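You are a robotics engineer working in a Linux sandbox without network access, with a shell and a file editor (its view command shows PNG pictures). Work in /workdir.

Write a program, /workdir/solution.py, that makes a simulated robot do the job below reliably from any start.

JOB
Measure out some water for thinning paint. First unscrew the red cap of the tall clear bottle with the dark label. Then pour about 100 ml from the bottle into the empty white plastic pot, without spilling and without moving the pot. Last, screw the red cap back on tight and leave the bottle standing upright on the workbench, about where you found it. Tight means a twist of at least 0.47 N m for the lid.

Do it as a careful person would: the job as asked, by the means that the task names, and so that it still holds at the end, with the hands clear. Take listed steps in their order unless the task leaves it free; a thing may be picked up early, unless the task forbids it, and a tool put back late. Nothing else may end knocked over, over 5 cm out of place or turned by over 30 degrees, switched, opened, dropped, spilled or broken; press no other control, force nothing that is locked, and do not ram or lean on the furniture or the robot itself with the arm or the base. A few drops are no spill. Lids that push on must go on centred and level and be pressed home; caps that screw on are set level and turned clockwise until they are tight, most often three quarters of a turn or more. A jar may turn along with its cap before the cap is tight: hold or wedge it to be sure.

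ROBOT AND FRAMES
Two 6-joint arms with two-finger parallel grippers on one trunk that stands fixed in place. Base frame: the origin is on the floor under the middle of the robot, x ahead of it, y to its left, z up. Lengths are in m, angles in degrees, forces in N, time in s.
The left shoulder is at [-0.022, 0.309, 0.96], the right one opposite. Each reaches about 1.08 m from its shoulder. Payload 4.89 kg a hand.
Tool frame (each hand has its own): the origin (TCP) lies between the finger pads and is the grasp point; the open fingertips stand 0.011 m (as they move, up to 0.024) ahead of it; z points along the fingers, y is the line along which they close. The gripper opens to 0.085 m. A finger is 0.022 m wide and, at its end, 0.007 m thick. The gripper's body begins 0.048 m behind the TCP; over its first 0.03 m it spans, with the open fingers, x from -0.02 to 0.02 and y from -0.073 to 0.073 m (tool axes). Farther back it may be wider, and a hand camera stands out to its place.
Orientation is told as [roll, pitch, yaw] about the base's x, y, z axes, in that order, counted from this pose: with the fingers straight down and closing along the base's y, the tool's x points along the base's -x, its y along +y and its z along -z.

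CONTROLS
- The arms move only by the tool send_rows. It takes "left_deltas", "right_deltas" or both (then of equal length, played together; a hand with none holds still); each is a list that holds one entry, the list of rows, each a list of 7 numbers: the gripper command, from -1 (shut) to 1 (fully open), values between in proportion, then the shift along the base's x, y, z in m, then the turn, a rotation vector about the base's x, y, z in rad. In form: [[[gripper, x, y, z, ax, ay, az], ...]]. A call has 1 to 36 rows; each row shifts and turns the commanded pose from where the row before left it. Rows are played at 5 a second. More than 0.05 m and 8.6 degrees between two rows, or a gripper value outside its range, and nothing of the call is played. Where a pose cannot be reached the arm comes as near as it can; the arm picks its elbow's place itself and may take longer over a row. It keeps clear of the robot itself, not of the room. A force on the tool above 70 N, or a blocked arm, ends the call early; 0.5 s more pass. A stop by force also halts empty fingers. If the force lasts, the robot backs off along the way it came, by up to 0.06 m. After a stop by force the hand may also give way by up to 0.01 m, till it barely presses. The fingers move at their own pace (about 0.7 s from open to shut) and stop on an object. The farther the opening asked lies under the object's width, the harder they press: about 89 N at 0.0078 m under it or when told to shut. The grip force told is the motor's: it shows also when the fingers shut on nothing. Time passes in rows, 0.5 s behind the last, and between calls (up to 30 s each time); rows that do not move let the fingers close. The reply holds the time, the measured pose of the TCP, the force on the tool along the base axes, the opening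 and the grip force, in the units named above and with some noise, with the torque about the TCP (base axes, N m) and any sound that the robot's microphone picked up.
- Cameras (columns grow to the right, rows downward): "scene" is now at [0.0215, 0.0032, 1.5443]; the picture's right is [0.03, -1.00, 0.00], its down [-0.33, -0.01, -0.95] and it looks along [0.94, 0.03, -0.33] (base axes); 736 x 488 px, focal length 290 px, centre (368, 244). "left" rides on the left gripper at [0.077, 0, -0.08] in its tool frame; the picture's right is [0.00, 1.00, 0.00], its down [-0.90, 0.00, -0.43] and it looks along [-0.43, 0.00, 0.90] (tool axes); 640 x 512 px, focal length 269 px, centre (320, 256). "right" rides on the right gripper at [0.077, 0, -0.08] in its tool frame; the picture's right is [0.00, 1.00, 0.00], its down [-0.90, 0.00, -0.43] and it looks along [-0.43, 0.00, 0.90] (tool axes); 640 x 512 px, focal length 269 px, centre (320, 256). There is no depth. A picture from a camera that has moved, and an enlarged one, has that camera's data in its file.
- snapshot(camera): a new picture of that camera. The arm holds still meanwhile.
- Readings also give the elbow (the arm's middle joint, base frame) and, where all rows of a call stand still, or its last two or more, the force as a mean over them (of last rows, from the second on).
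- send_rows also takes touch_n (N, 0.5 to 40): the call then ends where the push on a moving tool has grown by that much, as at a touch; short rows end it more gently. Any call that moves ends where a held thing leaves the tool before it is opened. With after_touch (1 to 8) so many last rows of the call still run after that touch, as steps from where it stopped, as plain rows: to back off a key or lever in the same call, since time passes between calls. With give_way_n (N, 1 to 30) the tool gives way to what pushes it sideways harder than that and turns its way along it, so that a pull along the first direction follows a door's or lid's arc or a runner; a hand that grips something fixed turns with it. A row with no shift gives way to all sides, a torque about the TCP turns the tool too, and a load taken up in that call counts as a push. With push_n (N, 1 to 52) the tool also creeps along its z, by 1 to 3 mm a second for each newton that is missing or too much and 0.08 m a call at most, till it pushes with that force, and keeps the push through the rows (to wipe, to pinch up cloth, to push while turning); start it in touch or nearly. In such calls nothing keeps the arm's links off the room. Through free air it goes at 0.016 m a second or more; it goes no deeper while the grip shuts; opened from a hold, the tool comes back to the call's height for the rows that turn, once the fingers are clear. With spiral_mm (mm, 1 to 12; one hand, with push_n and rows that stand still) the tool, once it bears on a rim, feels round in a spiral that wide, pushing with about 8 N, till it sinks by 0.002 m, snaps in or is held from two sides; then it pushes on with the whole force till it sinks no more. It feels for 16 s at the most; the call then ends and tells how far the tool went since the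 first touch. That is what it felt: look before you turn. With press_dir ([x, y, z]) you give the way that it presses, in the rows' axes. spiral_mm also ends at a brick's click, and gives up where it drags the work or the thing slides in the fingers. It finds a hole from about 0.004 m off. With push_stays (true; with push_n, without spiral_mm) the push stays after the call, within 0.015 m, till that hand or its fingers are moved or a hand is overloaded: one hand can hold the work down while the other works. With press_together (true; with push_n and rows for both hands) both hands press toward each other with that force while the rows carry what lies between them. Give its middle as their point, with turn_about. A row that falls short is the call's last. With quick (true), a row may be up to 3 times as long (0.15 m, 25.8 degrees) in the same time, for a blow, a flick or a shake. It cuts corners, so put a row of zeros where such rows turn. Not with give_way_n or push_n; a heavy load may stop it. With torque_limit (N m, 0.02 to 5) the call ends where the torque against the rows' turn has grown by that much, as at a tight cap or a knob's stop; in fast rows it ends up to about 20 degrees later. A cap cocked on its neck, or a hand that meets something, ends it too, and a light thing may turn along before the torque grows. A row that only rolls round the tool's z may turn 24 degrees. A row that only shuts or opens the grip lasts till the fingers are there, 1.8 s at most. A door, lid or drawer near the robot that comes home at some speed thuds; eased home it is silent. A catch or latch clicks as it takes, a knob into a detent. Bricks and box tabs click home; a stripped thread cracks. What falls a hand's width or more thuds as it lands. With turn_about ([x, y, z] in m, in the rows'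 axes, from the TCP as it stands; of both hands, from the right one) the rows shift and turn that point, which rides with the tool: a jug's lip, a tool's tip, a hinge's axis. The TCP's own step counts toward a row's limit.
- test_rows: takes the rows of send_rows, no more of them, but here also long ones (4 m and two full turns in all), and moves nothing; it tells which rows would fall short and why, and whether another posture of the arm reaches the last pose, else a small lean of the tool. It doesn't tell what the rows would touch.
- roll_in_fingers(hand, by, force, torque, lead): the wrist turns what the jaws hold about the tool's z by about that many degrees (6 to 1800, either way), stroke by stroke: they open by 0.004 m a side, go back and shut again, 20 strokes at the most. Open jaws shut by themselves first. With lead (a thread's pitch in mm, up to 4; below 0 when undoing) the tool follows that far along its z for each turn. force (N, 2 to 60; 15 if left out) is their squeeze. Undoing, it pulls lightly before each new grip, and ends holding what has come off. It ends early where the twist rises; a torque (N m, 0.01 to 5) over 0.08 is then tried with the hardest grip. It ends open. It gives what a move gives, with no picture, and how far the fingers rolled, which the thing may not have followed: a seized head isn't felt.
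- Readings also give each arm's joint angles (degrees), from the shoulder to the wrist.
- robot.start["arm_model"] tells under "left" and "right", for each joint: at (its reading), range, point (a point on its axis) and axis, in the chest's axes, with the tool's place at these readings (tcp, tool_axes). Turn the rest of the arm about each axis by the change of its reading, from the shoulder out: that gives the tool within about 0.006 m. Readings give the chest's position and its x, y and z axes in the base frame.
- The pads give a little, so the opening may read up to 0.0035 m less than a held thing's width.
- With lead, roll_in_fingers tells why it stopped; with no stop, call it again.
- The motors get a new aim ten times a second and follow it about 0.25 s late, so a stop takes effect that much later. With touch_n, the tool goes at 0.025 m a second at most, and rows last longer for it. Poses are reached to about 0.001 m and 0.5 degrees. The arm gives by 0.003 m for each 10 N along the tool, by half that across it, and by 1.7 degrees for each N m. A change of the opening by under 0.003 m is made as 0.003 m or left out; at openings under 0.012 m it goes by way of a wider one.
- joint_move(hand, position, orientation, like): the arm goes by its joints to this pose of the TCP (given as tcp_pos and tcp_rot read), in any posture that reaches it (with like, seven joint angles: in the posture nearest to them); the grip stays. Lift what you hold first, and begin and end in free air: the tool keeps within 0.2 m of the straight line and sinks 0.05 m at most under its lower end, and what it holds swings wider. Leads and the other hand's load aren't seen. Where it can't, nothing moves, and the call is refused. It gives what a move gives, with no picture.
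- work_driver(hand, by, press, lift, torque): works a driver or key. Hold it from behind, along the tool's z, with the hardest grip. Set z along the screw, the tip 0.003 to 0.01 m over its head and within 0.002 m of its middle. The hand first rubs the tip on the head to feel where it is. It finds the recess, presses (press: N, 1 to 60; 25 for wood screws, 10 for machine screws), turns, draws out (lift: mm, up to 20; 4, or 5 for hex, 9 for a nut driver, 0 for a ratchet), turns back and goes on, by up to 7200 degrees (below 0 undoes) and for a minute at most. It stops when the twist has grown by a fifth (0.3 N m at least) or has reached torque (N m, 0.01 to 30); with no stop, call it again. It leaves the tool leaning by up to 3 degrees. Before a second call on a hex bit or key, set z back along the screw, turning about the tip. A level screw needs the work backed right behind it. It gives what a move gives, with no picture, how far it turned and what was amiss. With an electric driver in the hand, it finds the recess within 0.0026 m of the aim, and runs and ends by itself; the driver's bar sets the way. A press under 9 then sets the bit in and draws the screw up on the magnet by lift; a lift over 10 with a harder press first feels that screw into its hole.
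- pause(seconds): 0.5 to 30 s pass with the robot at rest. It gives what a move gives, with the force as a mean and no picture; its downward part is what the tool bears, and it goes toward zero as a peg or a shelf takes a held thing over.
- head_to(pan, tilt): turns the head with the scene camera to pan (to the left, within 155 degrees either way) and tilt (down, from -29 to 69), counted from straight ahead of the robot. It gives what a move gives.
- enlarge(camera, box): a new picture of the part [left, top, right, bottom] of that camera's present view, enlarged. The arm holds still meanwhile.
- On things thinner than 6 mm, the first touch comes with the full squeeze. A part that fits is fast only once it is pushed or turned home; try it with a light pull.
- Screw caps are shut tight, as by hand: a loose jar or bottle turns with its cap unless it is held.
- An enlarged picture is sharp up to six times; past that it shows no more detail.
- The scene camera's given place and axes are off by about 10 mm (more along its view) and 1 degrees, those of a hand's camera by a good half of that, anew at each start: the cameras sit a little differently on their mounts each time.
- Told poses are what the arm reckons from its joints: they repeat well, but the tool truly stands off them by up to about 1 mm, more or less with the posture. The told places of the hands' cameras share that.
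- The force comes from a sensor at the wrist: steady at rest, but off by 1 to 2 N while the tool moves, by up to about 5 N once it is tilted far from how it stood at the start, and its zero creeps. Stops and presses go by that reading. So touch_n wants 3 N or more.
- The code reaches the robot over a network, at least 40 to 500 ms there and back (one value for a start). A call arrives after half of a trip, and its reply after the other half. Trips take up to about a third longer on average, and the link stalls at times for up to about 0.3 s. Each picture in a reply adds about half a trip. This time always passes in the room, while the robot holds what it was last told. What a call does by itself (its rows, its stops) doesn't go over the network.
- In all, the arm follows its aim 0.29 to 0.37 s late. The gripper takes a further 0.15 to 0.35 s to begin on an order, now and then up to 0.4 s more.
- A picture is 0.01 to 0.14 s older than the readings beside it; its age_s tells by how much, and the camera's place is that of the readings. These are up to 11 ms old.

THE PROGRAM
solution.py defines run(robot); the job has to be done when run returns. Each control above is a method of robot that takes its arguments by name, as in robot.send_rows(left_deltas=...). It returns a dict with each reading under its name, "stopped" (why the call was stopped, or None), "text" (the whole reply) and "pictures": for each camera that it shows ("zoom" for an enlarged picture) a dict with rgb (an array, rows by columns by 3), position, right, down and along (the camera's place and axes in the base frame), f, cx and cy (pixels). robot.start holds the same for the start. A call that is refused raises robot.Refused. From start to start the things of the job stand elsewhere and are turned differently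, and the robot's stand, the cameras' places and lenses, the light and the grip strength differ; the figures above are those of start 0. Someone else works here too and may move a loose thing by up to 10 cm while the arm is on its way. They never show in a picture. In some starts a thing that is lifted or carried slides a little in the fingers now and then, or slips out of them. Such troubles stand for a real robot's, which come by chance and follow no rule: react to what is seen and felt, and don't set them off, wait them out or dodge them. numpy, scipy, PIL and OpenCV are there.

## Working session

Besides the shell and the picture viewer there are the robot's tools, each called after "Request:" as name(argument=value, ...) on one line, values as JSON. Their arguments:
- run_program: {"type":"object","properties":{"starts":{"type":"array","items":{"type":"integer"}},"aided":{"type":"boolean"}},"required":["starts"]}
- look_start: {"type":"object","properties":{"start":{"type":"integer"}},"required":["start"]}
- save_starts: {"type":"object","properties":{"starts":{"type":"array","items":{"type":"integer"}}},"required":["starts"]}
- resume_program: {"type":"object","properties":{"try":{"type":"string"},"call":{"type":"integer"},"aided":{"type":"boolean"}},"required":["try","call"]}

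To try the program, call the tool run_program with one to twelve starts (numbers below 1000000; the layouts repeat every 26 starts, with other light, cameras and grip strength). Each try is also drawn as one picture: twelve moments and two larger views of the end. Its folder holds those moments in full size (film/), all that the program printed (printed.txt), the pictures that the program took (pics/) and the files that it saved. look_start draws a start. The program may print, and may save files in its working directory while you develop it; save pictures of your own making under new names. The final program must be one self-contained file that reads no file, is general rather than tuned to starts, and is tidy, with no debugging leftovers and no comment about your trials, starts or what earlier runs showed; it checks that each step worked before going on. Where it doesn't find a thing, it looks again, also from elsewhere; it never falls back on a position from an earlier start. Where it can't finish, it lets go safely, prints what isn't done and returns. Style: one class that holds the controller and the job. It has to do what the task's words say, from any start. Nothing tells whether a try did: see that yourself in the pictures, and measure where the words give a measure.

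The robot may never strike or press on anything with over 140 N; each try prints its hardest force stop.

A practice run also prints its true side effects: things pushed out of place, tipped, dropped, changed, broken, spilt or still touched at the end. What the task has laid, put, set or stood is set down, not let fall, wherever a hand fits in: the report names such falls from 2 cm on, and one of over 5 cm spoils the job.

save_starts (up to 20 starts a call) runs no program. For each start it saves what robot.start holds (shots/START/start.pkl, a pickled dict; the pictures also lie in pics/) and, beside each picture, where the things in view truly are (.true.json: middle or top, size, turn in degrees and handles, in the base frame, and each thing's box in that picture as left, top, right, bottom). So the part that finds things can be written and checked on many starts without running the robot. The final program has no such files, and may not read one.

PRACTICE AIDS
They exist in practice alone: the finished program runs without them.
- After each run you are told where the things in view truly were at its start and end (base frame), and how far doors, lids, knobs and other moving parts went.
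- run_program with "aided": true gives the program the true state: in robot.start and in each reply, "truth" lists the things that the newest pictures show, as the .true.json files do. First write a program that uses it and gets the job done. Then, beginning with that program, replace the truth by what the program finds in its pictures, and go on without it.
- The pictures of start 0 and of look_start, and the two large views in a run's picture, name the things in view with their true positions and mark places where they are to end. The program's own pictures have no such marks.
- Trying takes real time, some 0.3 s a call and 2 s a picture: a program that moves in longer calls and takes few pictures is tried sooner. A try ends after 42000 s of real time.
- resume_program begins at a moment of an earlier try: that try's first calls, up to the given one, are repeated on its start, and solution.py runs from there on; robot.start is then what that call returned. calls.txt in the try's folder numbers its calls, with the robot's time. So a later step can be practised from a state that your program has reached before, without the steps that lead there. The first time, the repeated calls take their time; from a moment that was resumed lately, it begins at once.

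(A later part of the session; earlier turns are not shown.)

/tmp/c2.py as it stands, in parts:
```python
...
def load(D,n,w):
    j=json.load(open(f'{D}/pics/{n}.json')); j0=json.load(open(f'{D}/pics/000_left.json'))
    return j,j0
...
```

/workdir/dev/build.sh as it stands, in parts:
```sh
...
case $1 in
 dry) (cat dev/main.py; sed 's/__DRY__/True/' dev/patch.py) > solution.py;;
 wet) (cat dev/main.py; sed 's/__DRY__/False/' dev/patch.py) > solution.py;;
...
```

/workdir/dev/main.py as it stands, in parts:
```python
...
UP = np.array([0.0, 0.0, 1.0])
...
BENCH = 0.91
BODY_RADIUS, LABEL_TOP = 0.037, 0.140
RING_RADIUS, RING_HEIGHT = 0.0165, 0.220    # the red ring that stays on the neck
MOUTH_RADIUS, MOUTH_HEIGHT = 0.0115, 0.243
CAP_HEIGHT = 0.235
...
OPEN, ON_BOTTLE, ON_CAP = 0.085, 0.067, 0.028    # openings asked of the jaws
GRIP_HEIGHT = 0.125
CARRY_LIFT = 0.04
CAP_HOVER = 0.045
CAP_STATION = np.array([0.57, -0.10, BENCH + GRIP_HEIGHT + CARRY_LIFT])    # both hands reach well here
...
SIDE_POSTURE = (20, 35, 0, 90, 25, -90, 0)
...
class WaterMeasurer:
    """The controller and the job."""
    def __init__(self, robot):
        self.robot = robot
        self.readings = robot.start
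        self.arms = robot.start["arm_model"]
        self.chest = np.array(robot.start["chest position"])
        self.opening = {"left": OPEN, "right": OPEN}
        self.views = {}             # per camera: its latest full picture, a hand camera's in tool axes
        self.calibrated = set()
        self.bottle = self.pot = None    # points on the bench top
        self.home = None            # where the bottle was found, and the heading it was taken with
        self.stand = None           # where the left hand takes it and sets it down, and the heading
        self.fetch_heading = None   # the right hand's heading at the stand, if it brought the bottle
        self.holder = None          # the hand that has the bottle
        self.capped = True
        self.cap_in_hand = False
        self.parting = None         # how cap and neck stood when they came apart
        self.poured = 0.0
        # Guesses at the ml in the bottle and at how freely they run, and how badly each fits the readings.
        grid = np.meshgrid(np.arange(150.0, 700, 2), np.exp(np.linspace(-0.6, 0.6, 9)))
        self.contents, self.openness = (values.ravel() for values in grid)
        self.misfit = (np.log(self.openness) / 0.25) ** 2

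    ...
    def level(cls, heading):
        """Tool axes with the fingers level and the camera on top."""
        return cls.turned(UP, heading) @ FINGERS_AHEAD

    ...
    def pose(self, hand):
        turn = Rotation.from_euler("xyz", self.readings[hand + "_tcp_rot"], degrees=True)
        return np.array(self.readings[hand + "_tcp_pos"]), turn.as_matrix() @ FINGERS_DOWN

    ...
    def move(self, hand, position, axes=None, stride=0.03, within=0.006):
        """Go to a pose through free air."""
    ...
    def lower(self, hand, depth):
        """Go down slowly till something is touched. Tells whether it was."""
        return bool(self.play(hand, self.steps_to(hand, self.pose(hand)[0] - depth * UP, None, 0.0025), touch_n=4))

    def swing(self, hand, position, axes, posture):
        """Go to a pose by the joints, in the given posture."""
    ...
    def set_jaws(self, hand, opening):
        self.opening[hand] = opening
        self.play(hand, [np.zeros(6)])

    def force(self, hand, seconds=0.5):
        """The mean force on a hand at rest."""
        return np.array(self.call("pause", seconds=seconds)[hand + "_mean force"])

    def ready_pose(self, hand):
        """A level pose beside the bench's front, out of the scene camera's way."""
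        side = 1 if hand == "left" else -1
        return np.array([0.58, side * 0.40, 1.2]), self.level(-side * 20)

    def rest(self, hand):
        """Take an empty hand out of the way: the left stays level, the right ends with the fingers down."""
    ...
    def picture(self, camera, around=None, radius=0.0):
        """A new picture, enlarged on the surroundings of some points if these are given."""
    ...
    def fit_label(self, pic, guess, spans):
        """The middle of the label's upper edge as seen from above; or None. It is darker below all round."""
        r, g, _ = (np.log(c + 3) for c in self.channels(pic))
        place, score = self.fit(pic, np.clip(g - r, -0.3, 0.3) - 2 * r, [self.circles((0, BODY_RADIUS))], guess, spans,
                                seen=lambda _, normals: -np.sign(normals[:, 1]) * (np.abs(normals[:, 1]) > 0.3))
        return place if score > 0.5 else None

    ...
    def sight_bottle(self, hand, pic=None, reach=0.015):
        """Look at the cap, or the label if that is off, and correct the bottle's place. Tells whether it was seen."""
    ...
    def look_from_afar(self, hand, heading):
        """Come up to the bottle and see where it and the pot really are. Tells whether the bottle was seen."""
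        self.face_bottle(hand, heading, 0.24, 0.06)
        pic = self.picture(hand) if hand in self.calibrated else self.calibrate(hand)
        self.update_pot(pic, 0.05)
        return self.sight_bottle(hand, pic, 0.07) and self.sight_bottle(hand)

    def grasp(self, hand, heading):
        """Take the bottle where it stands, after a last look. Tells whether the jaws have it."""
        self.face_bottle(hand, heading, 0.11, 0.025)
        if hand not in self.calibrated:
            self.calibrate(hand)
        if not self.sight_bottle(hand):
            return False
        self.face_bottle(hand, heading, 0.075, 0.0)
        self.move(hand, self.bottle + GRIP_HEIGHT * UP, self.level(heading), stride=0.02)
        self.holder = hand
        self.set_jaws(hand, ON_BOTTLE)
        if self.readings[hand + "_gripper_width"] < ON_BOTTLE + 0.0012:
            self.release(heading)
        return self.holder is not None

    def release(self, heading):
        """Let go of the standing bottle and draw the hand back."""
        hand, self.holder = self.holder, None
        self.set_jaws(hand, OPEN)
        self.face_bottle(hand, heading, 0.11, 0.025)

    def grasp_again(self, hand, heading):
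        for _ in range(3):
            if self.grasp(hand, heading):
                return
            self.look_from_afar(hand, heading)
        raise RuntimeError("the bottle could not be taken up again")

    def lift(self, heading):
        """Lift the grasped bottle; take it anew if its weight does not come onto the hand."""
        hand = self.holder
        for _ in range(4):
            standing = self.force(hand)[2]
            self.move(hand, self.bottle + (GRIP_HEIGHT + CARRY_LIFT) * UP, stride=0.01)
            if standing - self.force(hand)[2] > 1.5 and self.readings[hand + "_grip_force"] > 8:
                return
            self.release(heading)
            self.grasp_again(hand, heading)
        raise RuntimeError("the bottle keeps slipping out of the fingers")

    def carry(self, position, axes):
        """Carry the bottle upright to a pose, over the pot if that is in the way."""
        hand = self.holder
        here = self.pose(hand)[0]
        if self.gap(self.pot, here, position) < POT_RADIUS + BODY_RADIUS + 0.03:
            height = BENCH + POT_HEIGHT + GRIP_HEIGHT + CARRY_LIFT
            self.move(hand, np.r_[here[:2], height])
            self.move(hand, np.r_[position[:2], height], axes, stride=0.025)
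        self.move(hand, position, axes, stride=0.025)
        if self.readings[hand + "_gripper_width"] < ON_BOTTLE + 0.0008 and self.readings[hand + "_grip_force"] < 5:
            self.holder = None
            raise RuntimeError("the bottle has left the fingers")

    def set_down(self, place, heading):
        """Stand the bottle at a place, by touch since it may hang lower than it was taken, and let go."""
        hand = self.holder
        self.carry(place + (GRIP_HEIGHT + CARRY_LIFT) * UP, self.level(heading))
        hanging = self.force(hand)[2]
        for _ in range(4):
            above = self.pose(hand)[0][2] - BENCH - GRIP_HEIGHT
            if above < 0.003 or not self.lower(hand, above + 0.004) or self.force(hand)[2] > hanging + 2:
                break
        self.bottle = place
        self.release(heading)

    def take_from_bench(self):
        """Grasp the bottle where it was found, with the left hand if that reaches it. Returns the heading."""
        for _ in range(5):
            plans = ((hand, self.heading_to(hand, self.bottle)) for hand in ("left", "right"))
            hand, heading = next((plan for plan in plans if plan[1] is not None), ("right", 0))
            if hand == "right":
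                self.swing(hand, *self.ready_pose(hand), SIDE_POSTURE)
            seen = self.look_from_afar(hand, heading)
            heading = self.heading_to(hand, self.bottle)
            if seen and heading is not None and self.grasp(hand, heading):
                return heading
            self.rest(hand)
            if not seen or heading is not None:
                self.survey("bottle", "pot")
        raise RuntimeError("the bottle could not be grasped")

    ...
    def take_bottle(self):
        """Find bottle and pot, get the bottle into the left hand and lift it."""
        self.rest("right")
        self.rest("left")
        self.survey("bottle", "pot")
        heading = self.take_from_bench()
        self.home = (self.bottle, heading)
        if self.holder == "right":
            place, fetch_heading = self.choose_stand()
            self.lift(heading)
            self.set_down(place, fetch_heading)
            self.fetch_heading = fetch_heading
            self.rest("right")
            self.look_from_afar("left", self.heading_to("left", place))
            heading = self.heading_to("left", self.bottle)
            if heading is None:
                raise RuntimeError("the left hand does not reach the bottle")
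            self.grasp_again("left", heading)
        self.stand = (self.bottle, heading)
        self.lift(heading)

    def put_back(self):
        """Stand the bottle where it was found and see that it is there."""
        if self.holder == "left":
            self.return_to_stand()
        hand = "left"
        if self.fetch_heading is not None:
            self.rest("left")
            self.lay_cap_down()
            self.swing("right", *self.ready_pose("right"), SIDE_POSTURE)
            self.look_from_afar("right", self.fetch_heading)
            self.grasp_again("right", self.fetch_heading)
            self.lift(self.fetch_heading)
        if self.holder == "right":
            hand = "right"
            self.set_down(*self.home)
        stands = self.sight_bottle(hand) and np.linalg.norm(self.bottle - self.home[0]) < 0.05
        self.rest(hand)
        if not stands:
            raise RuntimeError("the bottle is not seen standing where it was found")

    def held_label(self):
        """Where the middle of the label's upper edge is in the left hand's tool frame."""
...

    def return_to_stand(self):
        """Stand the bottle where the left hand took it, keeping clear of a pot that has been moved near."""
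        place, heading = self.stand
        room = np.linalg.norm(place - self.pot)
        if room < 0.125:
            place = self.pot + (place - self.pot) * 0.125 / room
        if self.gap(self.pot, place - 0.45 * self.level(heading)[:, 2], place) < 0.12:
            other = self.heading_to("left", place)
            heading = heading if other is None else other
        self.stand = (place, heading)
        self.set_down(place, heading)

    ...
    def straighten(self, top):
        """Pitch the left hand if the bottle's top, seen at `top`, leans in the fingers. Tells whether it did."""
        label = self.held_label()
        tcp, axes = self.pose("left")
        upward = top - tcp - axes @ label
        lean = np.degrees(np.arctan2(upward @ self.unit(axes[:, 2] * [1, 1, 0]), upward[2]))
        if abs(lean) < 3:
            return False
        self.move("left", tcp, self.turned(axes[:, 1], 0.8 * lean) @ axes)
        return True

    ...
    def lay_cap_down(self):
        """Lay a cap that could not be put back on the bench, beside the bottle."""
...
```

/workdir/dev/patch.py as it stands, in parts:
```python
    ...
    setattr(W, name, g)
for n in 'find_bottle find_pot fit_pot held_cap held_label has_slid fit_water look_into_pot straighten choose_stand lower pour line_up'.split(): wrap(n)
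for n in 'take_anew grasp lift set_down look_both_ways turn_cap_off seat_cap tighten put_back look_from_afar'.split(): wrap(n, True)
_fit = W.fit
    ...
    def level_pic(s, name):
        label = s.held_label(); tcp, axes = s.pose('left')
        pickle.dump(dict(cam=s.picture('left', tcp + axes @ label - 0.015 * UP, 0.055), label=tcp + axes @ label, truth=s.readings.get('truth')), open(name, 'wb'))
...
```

View /tmp/m.png

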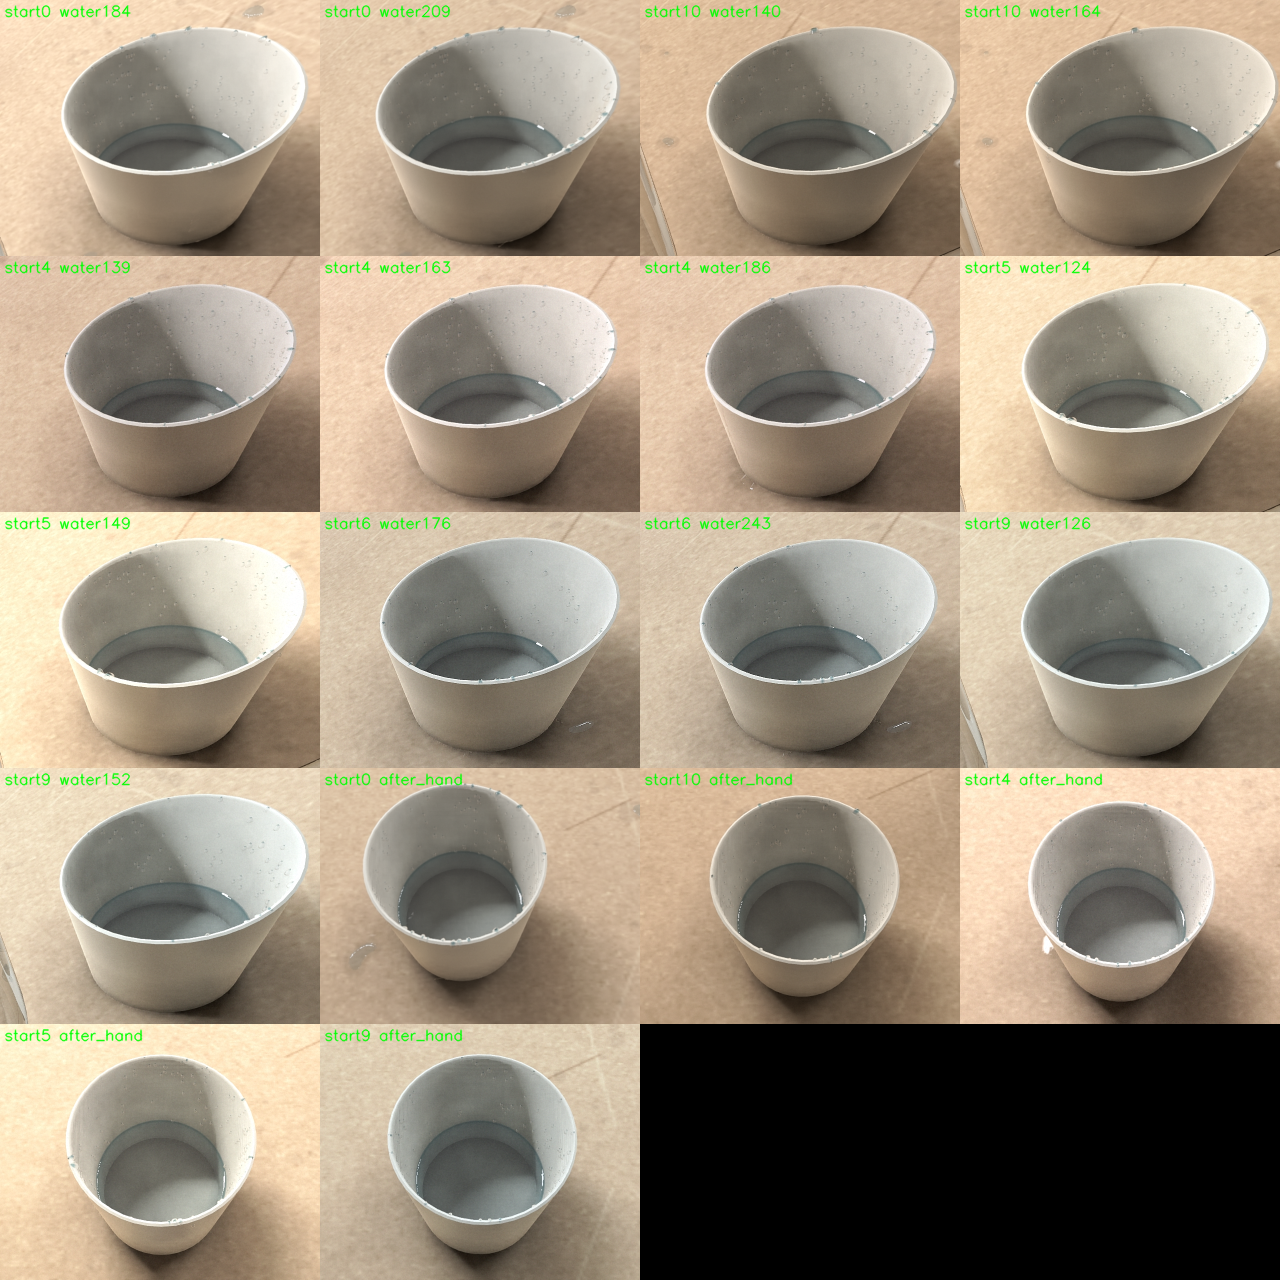

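```bash
cd /workdir; cat dev/lev.py | head -40; grep -h "fit fit_label" runs/01[12]_*/log.txt | awk '{print $NF}' | sort -n | uniq -c | head -5; python3 dev/lev.py runs/012_start{0,4,5,6,9,10}
```

```text
exec(open('/workdir/dev/off.py').read())
w=WaterMeasurer(Fake())
def unwrap(pic,c,rad,zs,half=50):
    away=w.unit((c-pic['position'])*[1,1,0]); a=np.radians(np.arange(-half,half+.1,1.0))
    d=np.cos(a)[:,None]*away+np.sin(a)[:,None]*np.cross(away,UP)
    P=c+d[None]*np.reshape(rad,(-1,1,1))+zs[:,None,None]*UP
    return np.dstack([w.sample(ch,w.project(pic,P)) for ch in cv2.split(np.asarray(pic['rgb'],np.float32))])
def ticks(im,zs,step=0.005):
    im=cv2.resize(np.clip(im,0,255).astype(np.uint8),None,fx=1.5,fy=1); im=np.pad(im,((0,0),(28,2),(0,0)))
    for i,z in enumerate(zs):
        if abs(z/step-round(z/step))<1e-6: cv2.line(im,(22,i),(30,i),(255,255,0)); cv2.putText(im,f'{z*1000:.0f}',(0,i+3),0,.3,(255,255,0))
    return im
def rimfit(d):
    pic=d['cam']; c,sc=w.fit(pic,w.greyness(pic),[w.circles((POT_HEIGHT,POT_RADIUS))],d['pot'],0.012*np.eye(3)); return c
if __name__=='__main__':
    rows=[[],[],[]]
    for D in sys.argv[1:]:
        for k in(0,1):
            d=pickle.load(open(f'{D}/level{k}.pkl','rb')); zs=np.arange(150,74.9,-.25)/1000
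            im=unwrap(d['cam'],d['label']-LABEL_TOP*UP,0.0365,zs,35); rows[k].append(ticks(im*255/np.percentile(im[60:],97),zs))
        zs=np.arange(75,-0.1,-.25)/1000
        if os.path.exists(f'{D}/after_hand.pkl'):
            d=pickle.load(open(f'{D}/after_hand.pkl','rb')); im=unwrap(d['cam'],rimfit(d),0.031+zs/0.085*0.010,zs,35); rows[2].append(ticks((im-im.min())*255/np.ptp(im),zs))
        else: rows[2].append(rows[0][-1]*0)
    cv2.imwrite('/tmp/m.png',np.hstack([np.hstack(x) for x in zip(*rows)][:3])[...,::-1] if len(rows[0])<4 else np.vstack([np.hstack(r) for r in rows])[...,::-1])
      3 0.5
      2 0.51
      1 0.57
      1 0.58
      1 0.62
```

View /tmp/m.png

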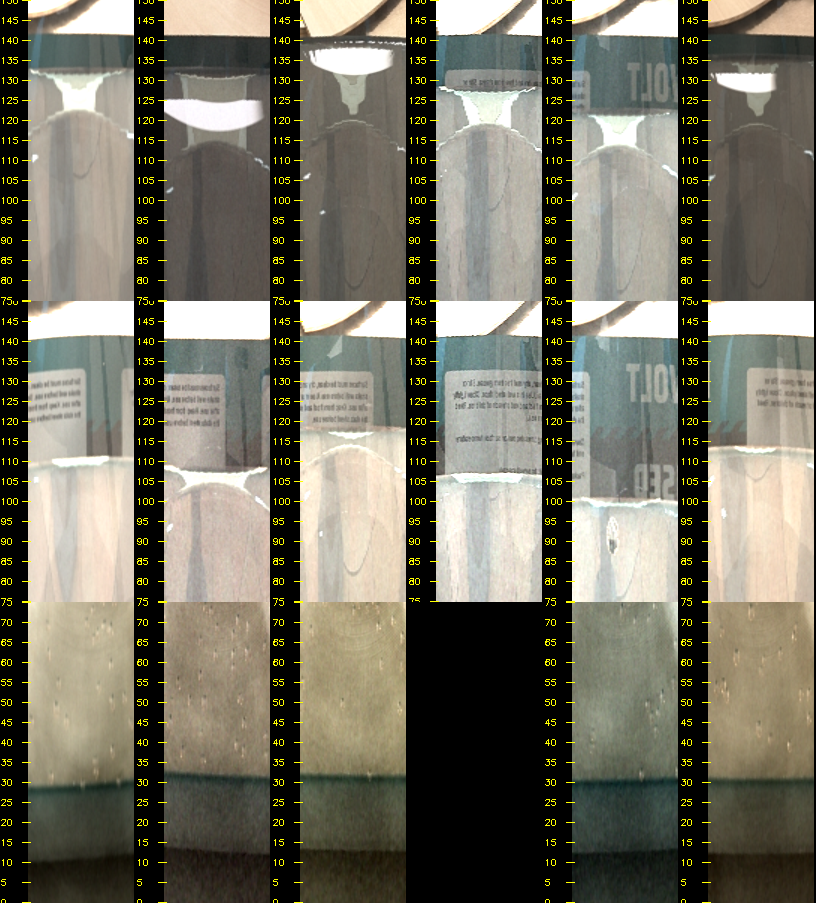

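```bash
cd /workdir; grep "fit fit_label" runs/01[12]_*/log.txt | awk '$NF<0.72' | cut -c1-130; grep -c "fit fit_label" runs/01[12]_*/log.txt | tr '\n' ' '
```

```text
runs/011_start12/log.txt: 172.3    fit fit_label [ 565.6  -95.  1081.1] moved [-4.7  5.1  5.1] 0.57
runs/011_start12/log.txt: 179.4    fit fit_label [ 565.7  -94.6 1081.1] moved [-4.8  5.1  5.2] 0.58
runs/011_start5/log.txt: 123.8    fit fit_label [ 702.8  340.7 1106.7] moved [-5.9 -0.7 10.2] 0.71
runs/011_start5/log.txt: 129.3    fit fit_label [ 578.4 -109.5 1070.1] moved [  9.  -10.5  -4.5] 0.5
runs/011_start5/log.txt: 139.8    fit fit_label [ 578.5 -109.5 1070.3] moved [  9.  -10.2  -4.5] 0.51
runs/011_start5/log.txt: 148.7    fit fit_label [ 577.7 -108.9 1070.8] moved [ 8.3 -9.6 -4. ] 0.5
runs/011_start5/log.txt: 157.6    fit fit_label [ 578.  -109.1 1070.6] moved [ 8.6 -9.8 -4.2] 0.5
runs/011_start5/log.txt: 166.7    fit fit_label [ 577.9 -109.2 1070.6] moved [ 8.5 -9.9 -4.2] 0.51
runs/012_start0/log.txt: 212.2    fit fit_label [ 722.1  323.4 1097.3] moved [-4.5  0.4  3.2] 0.65
runs/012_start0/log.txt: 212.2    fit fit_label [ 722.   323.  1097.1] moved [-4.6  0.   3. ] 0.65
runs/012_start5/log.txt:  36.7    fit fit_label [ 569.8  -99.1 1092.9] moved [-0.7  0.5 17.2] 0.71
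runs/012_start6/log.txt: 179.9    fit fit_label [ 841.1  239.7 1092.5] moved [ 5.7 -0.  -2.5] 0.62
runs/011_start12/log.txt:9 runs/011_start13/log.txt:9 runs/011_start2/log.txt:9 runs/011_start3/log.txt:9 runs/011_start5/log.txt:13 runs/011_start6/log.txt:0 runs/012_start0/log.txt:11 runs/012_start10/log.txt:11 runs/012_start4/log.txt:13 runs/012_start5/log.txt:11 runs/012_start6/log.txt:13 runs/012_start9/log.txt:11 
```

```bash
cd /workdir; cp dev/main.py dev/main_v12.py; python3 - <<'EOF'
p='dev/main.py'; s=open(p).read()
def rep(a,b,n=1):
    global s
    assert s.count(a)==n,(s.count(a),a)
    s=s.replace(a,b)
def between(a,b,new):
    global s
    i=s.index(a); j=s.index(b,i); s=s[:i]+new+s[j:]

rep('''        self.home = None            # where the bottle was found, and the heading it was taken with
''','''        self.home = None            # where the bottle was found, and the heading and hand it was taken with
''')
rep('''        self.holder = None          # the hand that has the bottle
''','''        self.holder = None          # the hand that has the bottle
        self.label = None           # the middle of the label's upper edge, in that hand's tool frame
''')
rep('''        self.holder = hand
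        self.set_jaws(hand, ON_BOTTLE)''','''        self.holder, self.label = hand, LABEL_IN_HAND
        self.set_jaws(hand, ON_BOTTLE)''')
rep('''GRIP_HEIGHT = 0.125
''','''GRIP_HEIGHT = 0.125
LABEL_IN_HAND = np.array([LABEL_TOP - GRIP_HEIGHT, 0.0, 0.0])
''')
between('    def lift(self, heading):','    def carry(self','''    def see_label(self):
        """Look how the bottle sits in the fingers. Tells whether it was seen there."""
        tcp, axes = self.pose(self.holder)
        label = self.fit_label(self.picture(self.holder), tcp, axes.T * [[0.027], [0.003], [0.018]])
        if label is not None:
            self.label = axes.T @ (label - tcp) * [1, 0, 1]
        return label is not None

    def on_bottle(self, height):
        """The point at a height on the axis of the bottle, which is held upright."""
        self.see_label()
        tcp, axes = self.pose(self.holder)
        return tcp + axes @ self.label + (height - LABEL_TOP) * UP

    def has_slid(self):
        """Whether the bottle has slid far in the fingers."""
        if not self.see_label():
            return True
        rise, _, ahead = self.label - LABEL_IN_HAND
        return abs(rise) > 0.014 or abs(ahead) > 0.009

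    def lift(self, heading):
        """Lift the grasped bottle; take it anew if its weight does not come onto the hand, or if it slides."""
        hand = self.holder
        for _ in range(4):
            standing = self.force(hand)[2]
            self.move(hand, self.bottle + (GRIP_HEIGHT + CARRY_LIFT) * UP, stride=0.01)
            if standing - self.force(hand)[2] > 1.5 and self.readings[hand + "_grip_force"] > 8:
                if not self.has_slid():
                    return
                self.touch_down()
            self.release(heading)
            self.grasp_again(hand, heading)
        raise RuntimeError("the bottle keeps slipping in the fingers")

''')
between('    def set_down(self, place, heading):','    def take_from_bench','''    def touch_down(self):
        """Lower the bottle till the bench stops it twice at the same height."""
        for _ in range(4):
            height = self.pose(self.holder)[0][2]
            touched = self.lower(self.holder, height - (BENCH + GRIP_HEIGHT - 0.02))
            if not touched or height - self.pose(self.holder)[0][2] < 0.002:
                return

    def set_down(self, place, heading):
        """Stand the bottle at a place, let go, and see that it stands there."""
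        hand, axes = self.holder, self.level(heading)
        for attempt in range(3):
            if attempt:
                self.grasp_again(hand, heading)
                self.lift(heading)
            self.see_label()
            sag = max(LABEL_IN_HAND[0] - self.label[0], 0)
            self.carry(place + (GRIP_HEIGHT + CARRY_LIFT + sag) * UP, axes)
            self.touch_down()
            self.bottle = place
            self.release(heading)
            if not (self.sight_bottle(hand) or self.look_from_afar(hand, heading)):
                break
            if np.linalg.norm(self.bottle - place) < 0.03:
                return
        raise RuntimeError("the bottle is not seen standing where it was set down")

''')
rep('''        self.home = (self.bottle, heading)
''','''        self.home = (self.bottle, heading, self.holder)
''')
rep('''            self.set_down(place, fetch_heading)
            self.fetch_heading = fetch_heading
''','''            self.set_down(place, fetch_heading)
            self.fetch_heading = fetch_heading
''')
between('    def put_back(self):','    def return_to_stand','''    def put_back(self):
        """Stand the bottle where it was found and take the hands away."""
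        place, heading, hand = self.home
        if self.holder == "left":
            self.return_to_stand()
        if self.fetch_heading is not None:
            self.rest("left")
            self.lay_cap_down()
            self.swing("right", *self.ready_pose("right"), SIDE_POSTURE)
            self.look_from_afar("right", self.fetch_heading)
            self.grasp_again("right", self.fetch_heading)
            self.lift(self.fetch_heading)
        if self.holder == "right":
            self.set_down(place, heading)
        self.rest(hand)

''')
rep('''        label = self.held_label()
        tcp, axes = self.pose("left")
        upward = top - tcp - axes @ label
''','''        upward = top - self.on_bottle(LABEL_TOP)
        tcp, axes = self.pose("left")
''')
rep('''        label = self.held_label()
        tcp, axes = self.pose("left")
        guess = tcp + axes @ label + (CAP_HEIGHT - LABEL_TOP) * UP
''','''        guess = self.on_bottle(CAP_HEIGHT)
''')
rep('''        label = self.held_label()
        tcp, axes = self.pose("left")
        guess = tcp + axes @ label + (RING_HEIGHT - LABEL_TOP) * UP
''','''        guess = self.on_bottle(RING_HEIGHT)
''')
rep('''            label = self.held_label()
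            lip = label[0] + MOUTH_HEIGHT - LABEL_TOP
            place = self.pot - (lip + 0.012) * axes[:, 1] - label[2] * axes[:, 2]
''','''            lip = self.label[0] + MOUTH_HEIGHT - LABEL_TOP
            place = self.pot - (lip + 0.012) * axes[:, 1] - self.label[2] * axes[:, 2]
''')
open(p,'w').write(s)

p='dev/patch.py'; s=open(p).read()
rep("held_cap held_label has_slid","held_cap has_slid")
rep("label = s.held_label(); tcp","s.see_label(); label = s.label; tcp")
rep("take_anew grasp lift","take_anew touch_down grasp lift")
open(p,'w').write(s)
EOF
grep -n "held_label" dev/main.py; cat dev/build.sh; grep -n "" runs/012_start6/calls.txt | sed -n 172,190p
```

```text
#!/bin/bash
cd /workdir
case $1 in
 dry) (cat dev/main.py; sed 's/__DRY__/True/' dev/patch.py) > solution.py;;
 wet) (cat dev/main.py; sed 's/__DRY__/False/' dev/patch.py) > solution.py;;
 final) cp dev/main.py solution.py;;
esac
[ -n "$2" ] && cat $2 >> solution.py
python3 -m py_compile solution.py && echo built $1
172:172 315.4 s pause
173:173 316.7 s send_rows
174:174 317.8 s pause
175:175 319.3 s send_rows
176:176 320.8 s send_rows
177:177 324.2 s send_rows
178:178 327.5 s joint_move
179:179 330.1 s send_rows
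180:180 330.3 s snapshot
181:181 330.6 s enlarge
182:182 332.5 s send_rows
183:183 332.7 s enlarge
184:184 334.2 s send_rows
185:185 336.0 s send_rows
186:186 338.2 s send_rows
187:187 339.4 s pause
188:188 341.8 s send_rows
189:189 343.0 s pause
190:190 346.5 s send_rows
```

```bash
cd /workdir; python3 - <<'EOF'
p='dev/main.py'; s=open(p).read()
a='''        upward = top - self.on_bottle(LABEL_TOP)
        tcp, axes = self.pose("left")
'''
b='''        if not self.see_label():
            return False
        tcp, axes = self.pose("left")
        upward = top - tcp - axes @ self.label
'''
assert a in s; open(p,'w').write(s.replace(a,b))
EOF
ls shots | tr '\n' ' '; cat > dev/res6.py <<'EOF'

def run(robot):
    st = pickle.load(open('/workdir/shots/6/start.pkl', 'rb'))
    for k in ('arm_model', 'chest position'): robot.start.setdefault(k, st[k])
    s = WaterMeasurer(robot)
    s.pot = np.array([.9755, .0596, BENCH]); s.bottle = np.array([.928, -.082, BENCH])
    s.look_from_afar('right', 10); s.grasp_again('right', 10); s.lift(10)
    s.set_down(np.array([.9162, -.3982, BENCH]), -5); s.rest('right'); print('ok')
EOF
python3 - <<'EOF'
import pickle
st=pickle.load(open('/workdir/shots/6/start.pkl','rb'))
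import numpy as np
def plain(v):
    if isinstance(v,dict): return {k:plain(x) for k,x in v.items()}
    return np.array(v).tolist()
s=open('/workdir/dev/res6.py').read().replace("pickle.load(open('/workdir/shots/6/start.pkl', 'rb'))",repr({k:plain(st[k]) for k in('arm_model','chest position')}))
open('/workdir/dev/res6.py','w').write(s)
EOF
dev/build.sh dry dev/res6.py
```

```text
0 1 10 11 12 13 14 15 2 3 4 5 6 7 8 9 built dry
```

Request:
resume_program(try="012_start6", call=178, aided=true)

```text
start 6: the program ran to its end; ended at 377 s after 31 calls; force stops 0; side effects: none; picture: runs/013_start6/film.png
truly, at the start (base frame, m): deionised water bottle middle [0.915, -0.397, 1.031], turned -91.0 degrees; mixing pot middle [0.975, 0.06, 0.953], turned -123.0 degrees
truly, at the end (base frame, m): deionised water bottle middle [0.915, -0.397, 1.031], turned -81.0 degrees; mixing pot middle [0.975, 0.06, 0.953], turned -123.0 degrees
truly, parts that move: driver trigger slides from 0 (shut) to 8 (open) mm: -0 at the start, -0 to -0 on the way, -0 at the end; driver chuck turns from 0 (shut) to 360 (open) degrees: -0 at the start, -0 to -0 on the way, -0 at the end; tools drawer slides from 0 (shut) to 340 (open) mm: 0 at the start, 0 to 0 on the way, 0 at the end; fixings drawer slides from 0 (shut) to 340 (open) mm: 0 at the start, 0 to 0 on the way, 0 at the end; abrasives drawer slides from 0 (shut) to 340 (open) mm: 0 at the start, 0 to 0 on the way, 0 at the end
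ok
```

```bash
cd /workdir; cut -c1-190 runs/013_start6/log.txt
```

```text
 330.1    fit calibrate [ 689.7 -123.5 1091.9] moved [-2.4 -0.  -3.2] 0.88
 330.1    fit fit_pot [970.9  51.9 910. ] moved [-4.6 -7.7  0. ] 0.97
 330.1 fit_pot (pic,0.050) -> [970.9  51.9 910. ] 
 330.1    fit fit_cap [ 935.3  -83.3 1141.2] moved [ 7.3 -1.3 -3.8] 0.89
 330.1    fit fit_cap [ 931.   -84.1 1141.1] moved [-4.2 -0.8 -3.9] 0.76
 330.1 look_from_afar (right,10) -> True B[930, -82, 1031]t0y-65 P[975, 60, 953]t0y-123 L[930, -82, 1145]t0y10
 332.8    fit fit_cap [ 932.8  -81.9 1144.1] moved [ 1.7  2.2 -0.9] 0.78
 338.5 grasp (right,10) -> True B[931, -82, 1032]t0y-65 P[975, 60, 953]t0y-123 L[931, -82, 1146]t0y10
 348.7    fit fit_cap [ 942.9  -80.6 1144.5] moved [10.1  1.2 -0.5] 0.77
 354.3 grasp (right,10) -> True B[941, -81, 1032]t0y-65 P[975, 60, 953]t0y-123 L[942, -81, 1146]t0y10
 358.5    fit fit_label [ 942.9  -81.2 1090.1] moved [-0.5  0.3 15.2] 0.97
 358.5 has_slid () -> False 
 358.5 lift (10) -> None B[942, -81, 1072]t0y-65 P[975, 60, 953]t0y-123 L[943, -82, 1186]t0y10
 358.5    fit fit_label [ 942.9  -81.2 1090.1] moved [-0.5  0.3 15.2] 0.97
 367.4     send_rows ['stopped in row 18 (right hand): the force on the tool changed by as much as was asked; the'] R [ 916.8 -398.3 1035.3] L [ 580.1  399.8 1200.4]
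 367.4 lower (right,0.060) -> True 
 368.5     send_rows ['stopped in row 3 (right hand): the force on the tool changed by as much as was asked; the '] R [ 916.4 -398.1 1035.3] L [ 580.1  399.8 1200.4]
 368.5 lower (right,0.020) -> True 
 368.5 touch_down () -> None B[915, -398, 1032]t0y-81 P[975, 60, 953]t0y-123 L[916, -398, 1146]t0y-6
 371.5    fit fit_cap [ 917.8 -397.9 1145.1] moved [1.6 0.3 0.1] 0.83
 371.5 set_down ([ 916.2 -398.2  910. ],-5) -> None B[915, -397, 1031]t0y-81 P[975, 60, 953]t0y-123 L[915, -397, 1145]t0y-6
```

```bash
cd /workdir; ls runs | tr '\n' ' '; echo; cat runs/011_start6/printed.txt | cut -c1-200; for d in runs/0*; do [ -f $d/log.txt ] && echo "$d $(grep -E ' (grasp|lift|turn_cap_off) ' $d/log.txt | awk '{printf "%s:%s ", int($1), $2}')"; done
```

```text
002_start2 003_start2 004_start2 005_start2 006_start0 006_start1 007_start10 007_start11 007_start12 007_start13 007_start15 007_start3 007_start4 007_start5 007_start6 007_start7 007_start8 007_start9 008_start0 008_start3 008_start5 008_start8 009_start13 009_start2 010_start1 010_start10 010_start2 010_start5 011_start12 011_start13 011_start2 011_start3 011_start5 011_start6 012_start0 012_start10 012_start4 012_start5 012_start6 012_start9 013_start6 
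not done: taking the bottle: there is no free place that both hands reach
not done: measuring out the water
not done: standing the bottle back: the left hand did not get where it was sent (out of reach)
runs/008_start0 22:grasp 27:lift 58:grasp 74:lift 132:turn_cap_off 194:grasp 210:lift 265:grasp 281:lift 389:grasp 393:lift 
runs/008_start3 26:grasp 31:lift 68:grasp 86:lift 159:turn_cap_off 221:grasp 239:lift 354:grasp 359:lift 
runs/008_start5 18:grasp 33:lift 88:turn_cap_off 137:grasp 152:lift 
runs/008_start8 19:grasp 23:lift 54:grasp 68:lift 125:turn_cap_off 175:grasp 189:lift 234:grasp 248:lift 376:grasp 380:lift 
runs/009_start13 20:grasp 24:lift 54:grasp 58:lift 
runs/009_start2 20:grasp 24:lift 52:grasp 56:lift 
runs/010_start1 23:grasp 27:lift 57:grasp 61:lift 
runs/010_start10 20:grasp 24:lift 
runs/010_start2 20:grasp 24:lift 52:grasp 56:lift 
runs/010_start5 19:grasp 23:lift 
runs/011_start12 21:grasp 25:lift 55:grasp 59:lift 114:turn_cap_off 256:grasp 260:lift 
runs/011_start13 19:grasp 24:lift 54:grasp 57:lift 114:turn_cap_off 241:grasp 245:lift 
runs/011_start2 20:grasp 24:lift 52:grasp 56:lift 111:turn_cap_off 233:grasp 237:lift 
runs/011_start3 26:grasp 31:lift 68:grasp 74:lift 138:turn_cap_off 300:grasp 305:lift 
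runs/011_start5 19:grasp 23:lift 79:turn_cap_off 
runs/011_start6 20:grasp 
runs/012_start0 22:grasp 28:lift 65:grasp 70:lift 126:turn_cap_off 298:grasp 303:lift 
runs/012_start10 20:grasp 24:lift 82:turn_cap_off 
runs/012_start4 19:grasp 24:lift 83:turn_cap_off 
runs/012_start5 19:grasp 23:lift 77:turn_cap_off 
runs/012_start6 20:grasp 25:lift 57:grasp 61:lift 121:turn_cap_off 210:grasp 214:lift 338:grasp 343:lift 
runs/012_start9 18:grasp 22:lift 76:turn_cap_off 
runs/013_start6 338:grasp 354:grasp 358:lift 
```

```bash
cd /workdir; for d in runs/00[67]_*; do echo "$d: $(head -c 300 $d/printed.txt | tr '\n' '|' | cut -c1-150) $(wc -l < $d/calls.txt)"; done; grep -il "slip" runs/*/printed.txt runs/*/log.txt 2>/dev/null; grep -h "left the\|leaves\|no longer" runs/*/printed.txt runs/*/log.txt 2>/dev/null | cut -c1-200 | head
```

```text
runs/006_start0:    1.9     1 send_ start    dei [0.937, -0.409, 1.031] t0 y-141 | mix [0.867, 0.143, 0.953] t0 y-51 |jmove left [0.55 0.22 1.2 ] [-14.9 -16.4   0.  11 81
runs/006_start1:    2.6     2 send_ start    dei [0.933, -0.053, 1.031] t0 y76 | mix [0.933, 0.186, 0.953] t0 y-164 |jmove left [0.55 0.22 1.2 ] [-14.9 -16.4   0.  116 64
runs/007_start10:    2.8     2 send_ start    dei [0.953, 0.064, 1.031] t0 y150 | mix [0.832, 0.221, 0.953] t0 y133 |jmove left [0.55 0.22 1.2 ] [-14.9 -16.4   0.  116. 71
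runs/007_start11:    2.5     2 send_ start    dei [0.894, -0.08, 1.031] t0 y70 | mix [0.93, 0.243, 0.953] t0 y145 |jmove left [0.55 0.22 1.2 ] [-14.9 -16.3   0.  116.3  71
runs/007_start12:    2.3     1 send_ start    dei [1.04, -0.262, 1.031] t0 y109 | mix [0.896, 0.164, 0.953] t0 y73 |jmove left [0.55 0.22 1.2 ] [-14.9 -16.4   0.  116.3 88
runs/007_start13:    1.8     1 send_ start    dei [0.788, -0.359, 1.031] t0 y-109 | mix [0.753, 0.169, 0.953] t0 y6 |jmove left [0.55 0.22 1.2 ] [-14.9 -16.4   0.  116. 88
runs/007_start15:    2.7     2 send_ start    dei [0.891, -0.056, 1.031] t0 y-121 | mix [0.905, 0.174, 0.953] t0 y2 |jmove left [0.55 0.22 1.2 ] [-14.9 -16.4   0.  116. 71
runs/007_start3:    1.9     1 send_ start    dei [0.862, -0.536, 1.031] t0 y4 | mix [0.844, 0.033, 0.953] t0 y-20 |jmove left [0.55 0.22 1.2 ] [-14.9 -16.4   0.  116.3 89
runs/007_start4:    2.6     2 send_ start    dei [0.986, 0.028, 1.031] t0 y-123 | mix [0.932, 0.177, 0.953] t0 y19 |jmove left [0.55 0.22 1.2 ] [-14.9 -16.4   0.  116. 71
runs/007_start5:    2.5     2 send_ start    dei [0.886, -0.14, 1.031] t0 y-23 | mix [0.884, 0.211, 0.953] t0 y157 |jmove left [0.55 0.22 1.2 ] [-14.9 -16.4   0.  116. 71
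runs/007_start6:    1.5     1 send_ start    dei [0.915, -0.397, 1.031] t0 y-91 | mix [0.975, 0.06, 0.953] t0 y-123 |jmove left [0.55 0.22 1.2 ] [-14.9 -16.4   0.  116 89
runs/007_start7:    2.1     1 send_ start    dei [0.832, -0.236, 1.031] t0 y-93 | mix [0.843, 0.223, 0.953] t0 y174 |jmove left [0.55 0.22 1.2 ] [-14.9 -16.4   0.  116 71
runs/007_start8:    1.6     1 send_ start    dei [0.788, -0.365, 1.031] t0 y-48 | mix [0.831, 0.268, 0.953] t0 y-170 |jmove left [0.55 0.22 1.2 ] [-14.9 -16.4   0.  11 89
runs/007_start9:    2.2     1 send_ start    dei [0.743, -0.192, 1.031] t0 y7 | mix [0.808, 0.011, 0.953] t0 y-110 |jmove left [0.55 0.22 1.2 ] [-14.9 -16.3   0.  116. 70
```

```bash
cd /workdir; for d in runs/00[2-7]_*; do echo "$d: $(grep -o '^ *[0-9.]* *[0-9]* [a-z_]* [a-z_]* *dei \[[^]]*\]' $d/printed.txt | awk '{gsub(/[\],]/,"",$NF); printf "%s:%s ", $4, substr($NF,2,4)}' | cut -c1-330)"; done | head -20
```

```text
runs/002_start2: 
runs/003_start2: 
runs/004_start2: 
runs/005_start2: 
runs/006_start0: start:.031 start:.031 start:.031 start:.031 approach:.031 approach:.031 approach:.031 put:.031 put:.031 put:.031 approach:.031 approach:.031 approach:.031 put:.031 
runs/006_start1: start:.031 start:.031 start:.031 approach:.031 approach:.031 approach:.031 put:.031 
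runs/007_start10: start:.031 start:.031 start:.031 approach:.031 approach:.031 approach:.031 put:.031 
runs/007_start11: start:.031 start:.031 start:.031 approach:.031 approach:.031 approach:.031 put:.031 
runs/007_start12: start:.031 start:.031 start:.031 start:.031 approach:.031 approach:.031 approach:.031 put:.031 put:.031 put:.031 approach:.031 approach:.031 approach:.031 put:.031 
runs/007_start13: start:.031 start:.031 start:.031 start:.031 approach:.031 approach:.031 approach:.031 put:.031 put:.031 put:.031 approach:.031 approach:.031 approach:.031 put:.031 
runs/007_start15: start:.031 start:.031 start:.031 approach:.031 approach:.031 approach:.031 put:.031 
runs/007_start3: start:.031 start:.031 start:.031 start:.031 approach:.031 approach:.031 approach:.031 put:.031 put:.031 put:.031 approach:.031 approach:.031 approach:.031 put:.031 
runs/007_start4: start:.031 start:.031 start:.031 approach:.031 approach:.031 approach:.031 put:.031 
runs/007_start5: start:.031 start:.031 start:.031 approach:.031 approach:.031 approach:.031 put:.031 
runs/007_start6: start:.031 start:.031 start:.031 start:.031 approach:.031 approach:.031 approach:.031 put:.031 put:.031 put:.031 approach:.031 approach:.031 approach:.031 put:.031 
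runs/007_start7: start:.031 start:.031 start:.031 approach:.031 approach:.031 approach:.031 put:.031 
runs/007_start8: start:.031 start:.031 start:.031 start:.031 approach:.031 approach:.031 approach:.031 put:.031 put:.031 put:.031 approach:.031 approach:.031 approach:.031 put:.031 
runs/007_start9: start:.031 start:.031 start:.031 approach:.031 approach:.031 approach:.031 put:.031 
```

```bash
cd /workdir; for d in runs/00[67]_*; do echo "$d: $(grep -iE 'lift|weigh' $d/printed.txt | cut -c1-70 | tr '\n' '|' | cut -c1-250)"; done | head -16;  grep -E " (grasp|lift) " runs/009_start13/log.txt runs/010_start{1,2,10,5}/log.txt runs/009_start2/log.txt | cut -c1-90 | grep lift
```

```text
runs/006_start0:   52.1    59 send_ weigh    dei@l [-3, 1, 2] t0 y-125 w0.0715 g41 F[-1|  53.8    61 pause weigh    dei@l [-3, 1, 1] t0 y-125 w0.0715 g40 F[-1|  55.7    64 send_ weigh    dei@l [-5, 0, 1] t0 y-125 w0.0808 g0 F[-1.|  57.4    65 pause weigh    dei@l [-5
runs/006_start1:   18.6    20 send_ weigh    dei@l [-3, 0, 1] t0 y76 w0.072 g43 F[0.7, |  20.2    23 pause weigh    dei@l [-4, -1, 1] t0 y76 w0.072 g43 F[0.72|  22.2    26 send_ weigh    dei@l [-6, 0, 1] t0 y76 w0.0804 g0 F[0.74,|  23.8    27 pause weigh    dei@l [-5
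runs/007_start10:   19.7    20 send_ weigh    dei@l [-2, -1, 1] t1 y150 w0.0721 g43 F[1.|  21.4    22 pause weigh    dei@l [-2, -1, 1] t1 y150 w0.0721 g43 F[0.|  23.3    25 send_ weigh    dei@l [-6, 0, 1] t0 y150 w0.0804 g0 F[1.38|  25.0    26 pause weigh    dei@l [-6
runs/007_start11:   20.1    20 send_ weigh    dei@l [-3, -1, 1] t1 y71 w0.072 g48 F[-0.8|  21.8    22 pause weigh    dei@l [-4, -1, 1] t0 y71 w0.072 g48 F[-0.9|  25.1    25 send_ weigh    dei@l [-6, -1, 0] t0 y71 w0.0804 g0 F[-1.1|  26.9    26 pause weigh    dei@l [-6
runs/007_start12:   22.7    23 send_ lift     dei@r [-2, -1, 0] t0 y109 w0.0718 g33 F[2.|  23.9    24 pause lift     dei@r [-3, -1, 0] t0 y109 w0.0718 g34 F[2.|  46.9    46 send_ weigh    dei@l [-3, 0, 2] t0 y118 w0.0725 g40 F[1.1|  48.6    48 pause weigh    dei@l [-4
runs/007_start13:   21.5    24 send_ lift     dei@r [-4, 0, 1] t0 y-109 w0.0708 g27 F[-0|  22.6    26 pause lift     dei@r [-4, 0, 1] t0 y-109 w0.0708 g27 F[-0|  45.3    47 send_ weigh    dei@l [-3, 0, 2] t0 y-90 w0.072 g41 F[-0.9|  46.9    49 pause weigh    dei@l [-3
runs/007_start15:   19.4    19 send_ weigh    dei@l [-3, 0, 1] t0 y-121 w0.0716 g33 F[-0|  21.1    21 pause weigh    dei@l [-4, 0, 1] t0 y-121 w0.0716 g34 F[-0|  23.0    23 send_ weigh    dei@l [-6, 0, 1] t0 y-122 w0.0799 g0 F[-0.|  24.7    24 pause weigh    dei@l [-5
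runs/007_start3:   28.9    29 send_ lift     dei@r [-4, 0, 1] t0 y4 w0.0708 g47 F[1.0, |  30.4    31 pause lift     dei@r [-4, 0, 1] t0 y4 w0.0708 g46 F[0.76,|  61.2    60 send_ weigh    dei@l [-4, 0, 1] t0 y21 w0.072 g49 F[0.7, |  63.2    62 pause weigh    dei@l [-3
runs/007_start4:   20.6    23 send_ weigh    dei@l [-2, -1, 2] t0 y-123 w0.0713 g36 F[-|  22.3    25 pause weigh    dei@l [-3, -1, 2] t0 y-123 w0.0713 g36 F[-|  24.2    27 send_ weigh    dei@l [-5, -1, 2] t0 y-123 w0.0808 g0 F[-0|  25.9    28 pause weigh    dei@l [-5
runs/007_start5:   18.3    18 send_ weigh    dei@l [-4, 0, 1] t1 y-23 w0.072 g49 F[-1.2|  19.9    21 pause weigh    dei@l [-4, 0, 1] t1 y-23 w0.072 g49 F[-0.9|  21.7    23 send_ weigh    dei@l [-6, 0, 0] t0 y-23 w0.0804 g0 F[-1.1|  23.4    24 pause weigh    dei@l [-6
runs/007_start6:   31.1    43 send_ lift     dei@r [-3, 0, 1] t0 y-91 w0.0721 g48 F[-0.|  32.3    45 pause lift     dei@r [-3, 0, 1] t0 y-91 w0.0721 g49 F[-0.|  56.5    68 send_ weigh    dei@l [-3, -1, 0] t0 y-71 w0.0707 g33 F[0.|  58.2    70 pause weigh    dei@l [-3
runs/007_start7:   19.5    21 send_ weigh    dei@l [-3, 0, 0] t0 y-93 w0.0728 g39 F[2.2|  21.1    23 pause weigh    dei@l [-3, 1, 0] t0 y-93 w0.0728 g39 F[2.1|  23.0    25 send_ weigh    dei@l [-5, 1, 0] t0 y-93 w0.08 g0 F[2.2, -|  24.6    26 pause weigh    dei@l [-5
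runs/007_start8:   21.2    24 send_ lift     dei@r [-3, 0, 0] t0 y-48 w0.0712 g24 F[11.|  22.3    25 pause lift     dei@r [-3, 0, 0] t0 y-48 w0.0712 g24 F[11.|  45.6    49 send_ weigh    dei@l [-3, 0, 0] t0 y-23 w0.0724 g32 F[-3.|  47.2    51 pause weigh    dei@l [-4
runs/007_start9:   17.0    18 send_ weigh    dei@l [-4, 0, 1] t0 y8 w0.0715 g40 F[0.9, |  18.5    19 pause weigh    dei@l [-3, 0, 1] t0 y8 w0.0715 g40 F[0.93,|  20.4    22 send_ weigh    dei@l [-6, 1, 0] t0 y8 w0.08 g0 F[0.4, -1.|  22.0    23 pause weigh    dei@l [-6
runs/009_start13/log.txt:  24.3 lift (-5) -> None B[790, -357, 1070]t0y-108 P[753, 169, 95
runs/009_start13/log.txt:  58.6 lift (-25) -> None B[739, -66, 1071]t1y-90 P[753, 169, 953
runs/010_start1/log.txt:  27.5 lift (15) -> None B[934, -53, 1072]t0y76 P[933, 186, 953]t0
runs/010_start1/log.txt:  61.5 lift (-20) -> None B[937, -11, 1071]t0y76 P[933, 186, 953]t
runs/010_start2/log.txt:  24.6 lift (0) -> None B[832, -249, 1071]t0y-90 P[850, 100, 953]t
runs/010_start2/log.txt:  56.5 lift (-30) -> None B[846, -161, 1071]t0y-80 P[850, 100, 953
runs/010_start10/log.txt:  24.4 lift (-5) -> None B[955, 63, 1071]t0y149 P[832, 221, 953]t
runs/010_start5/log.txt:  23.3 lift (-25) -> None B[888, -141, 1070]t0y-23 P[884, 211, 953
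runs/009_start2/log.txt:  24.5 lift (0) -> None B[831, -249, 1070]t0y-90 P[850, 100, 953]t
runs/009_start2/log.txt:  56.5 lift (-30) -> None B[844, -161, 1070]t0y-79 P[850, 100, 953
```

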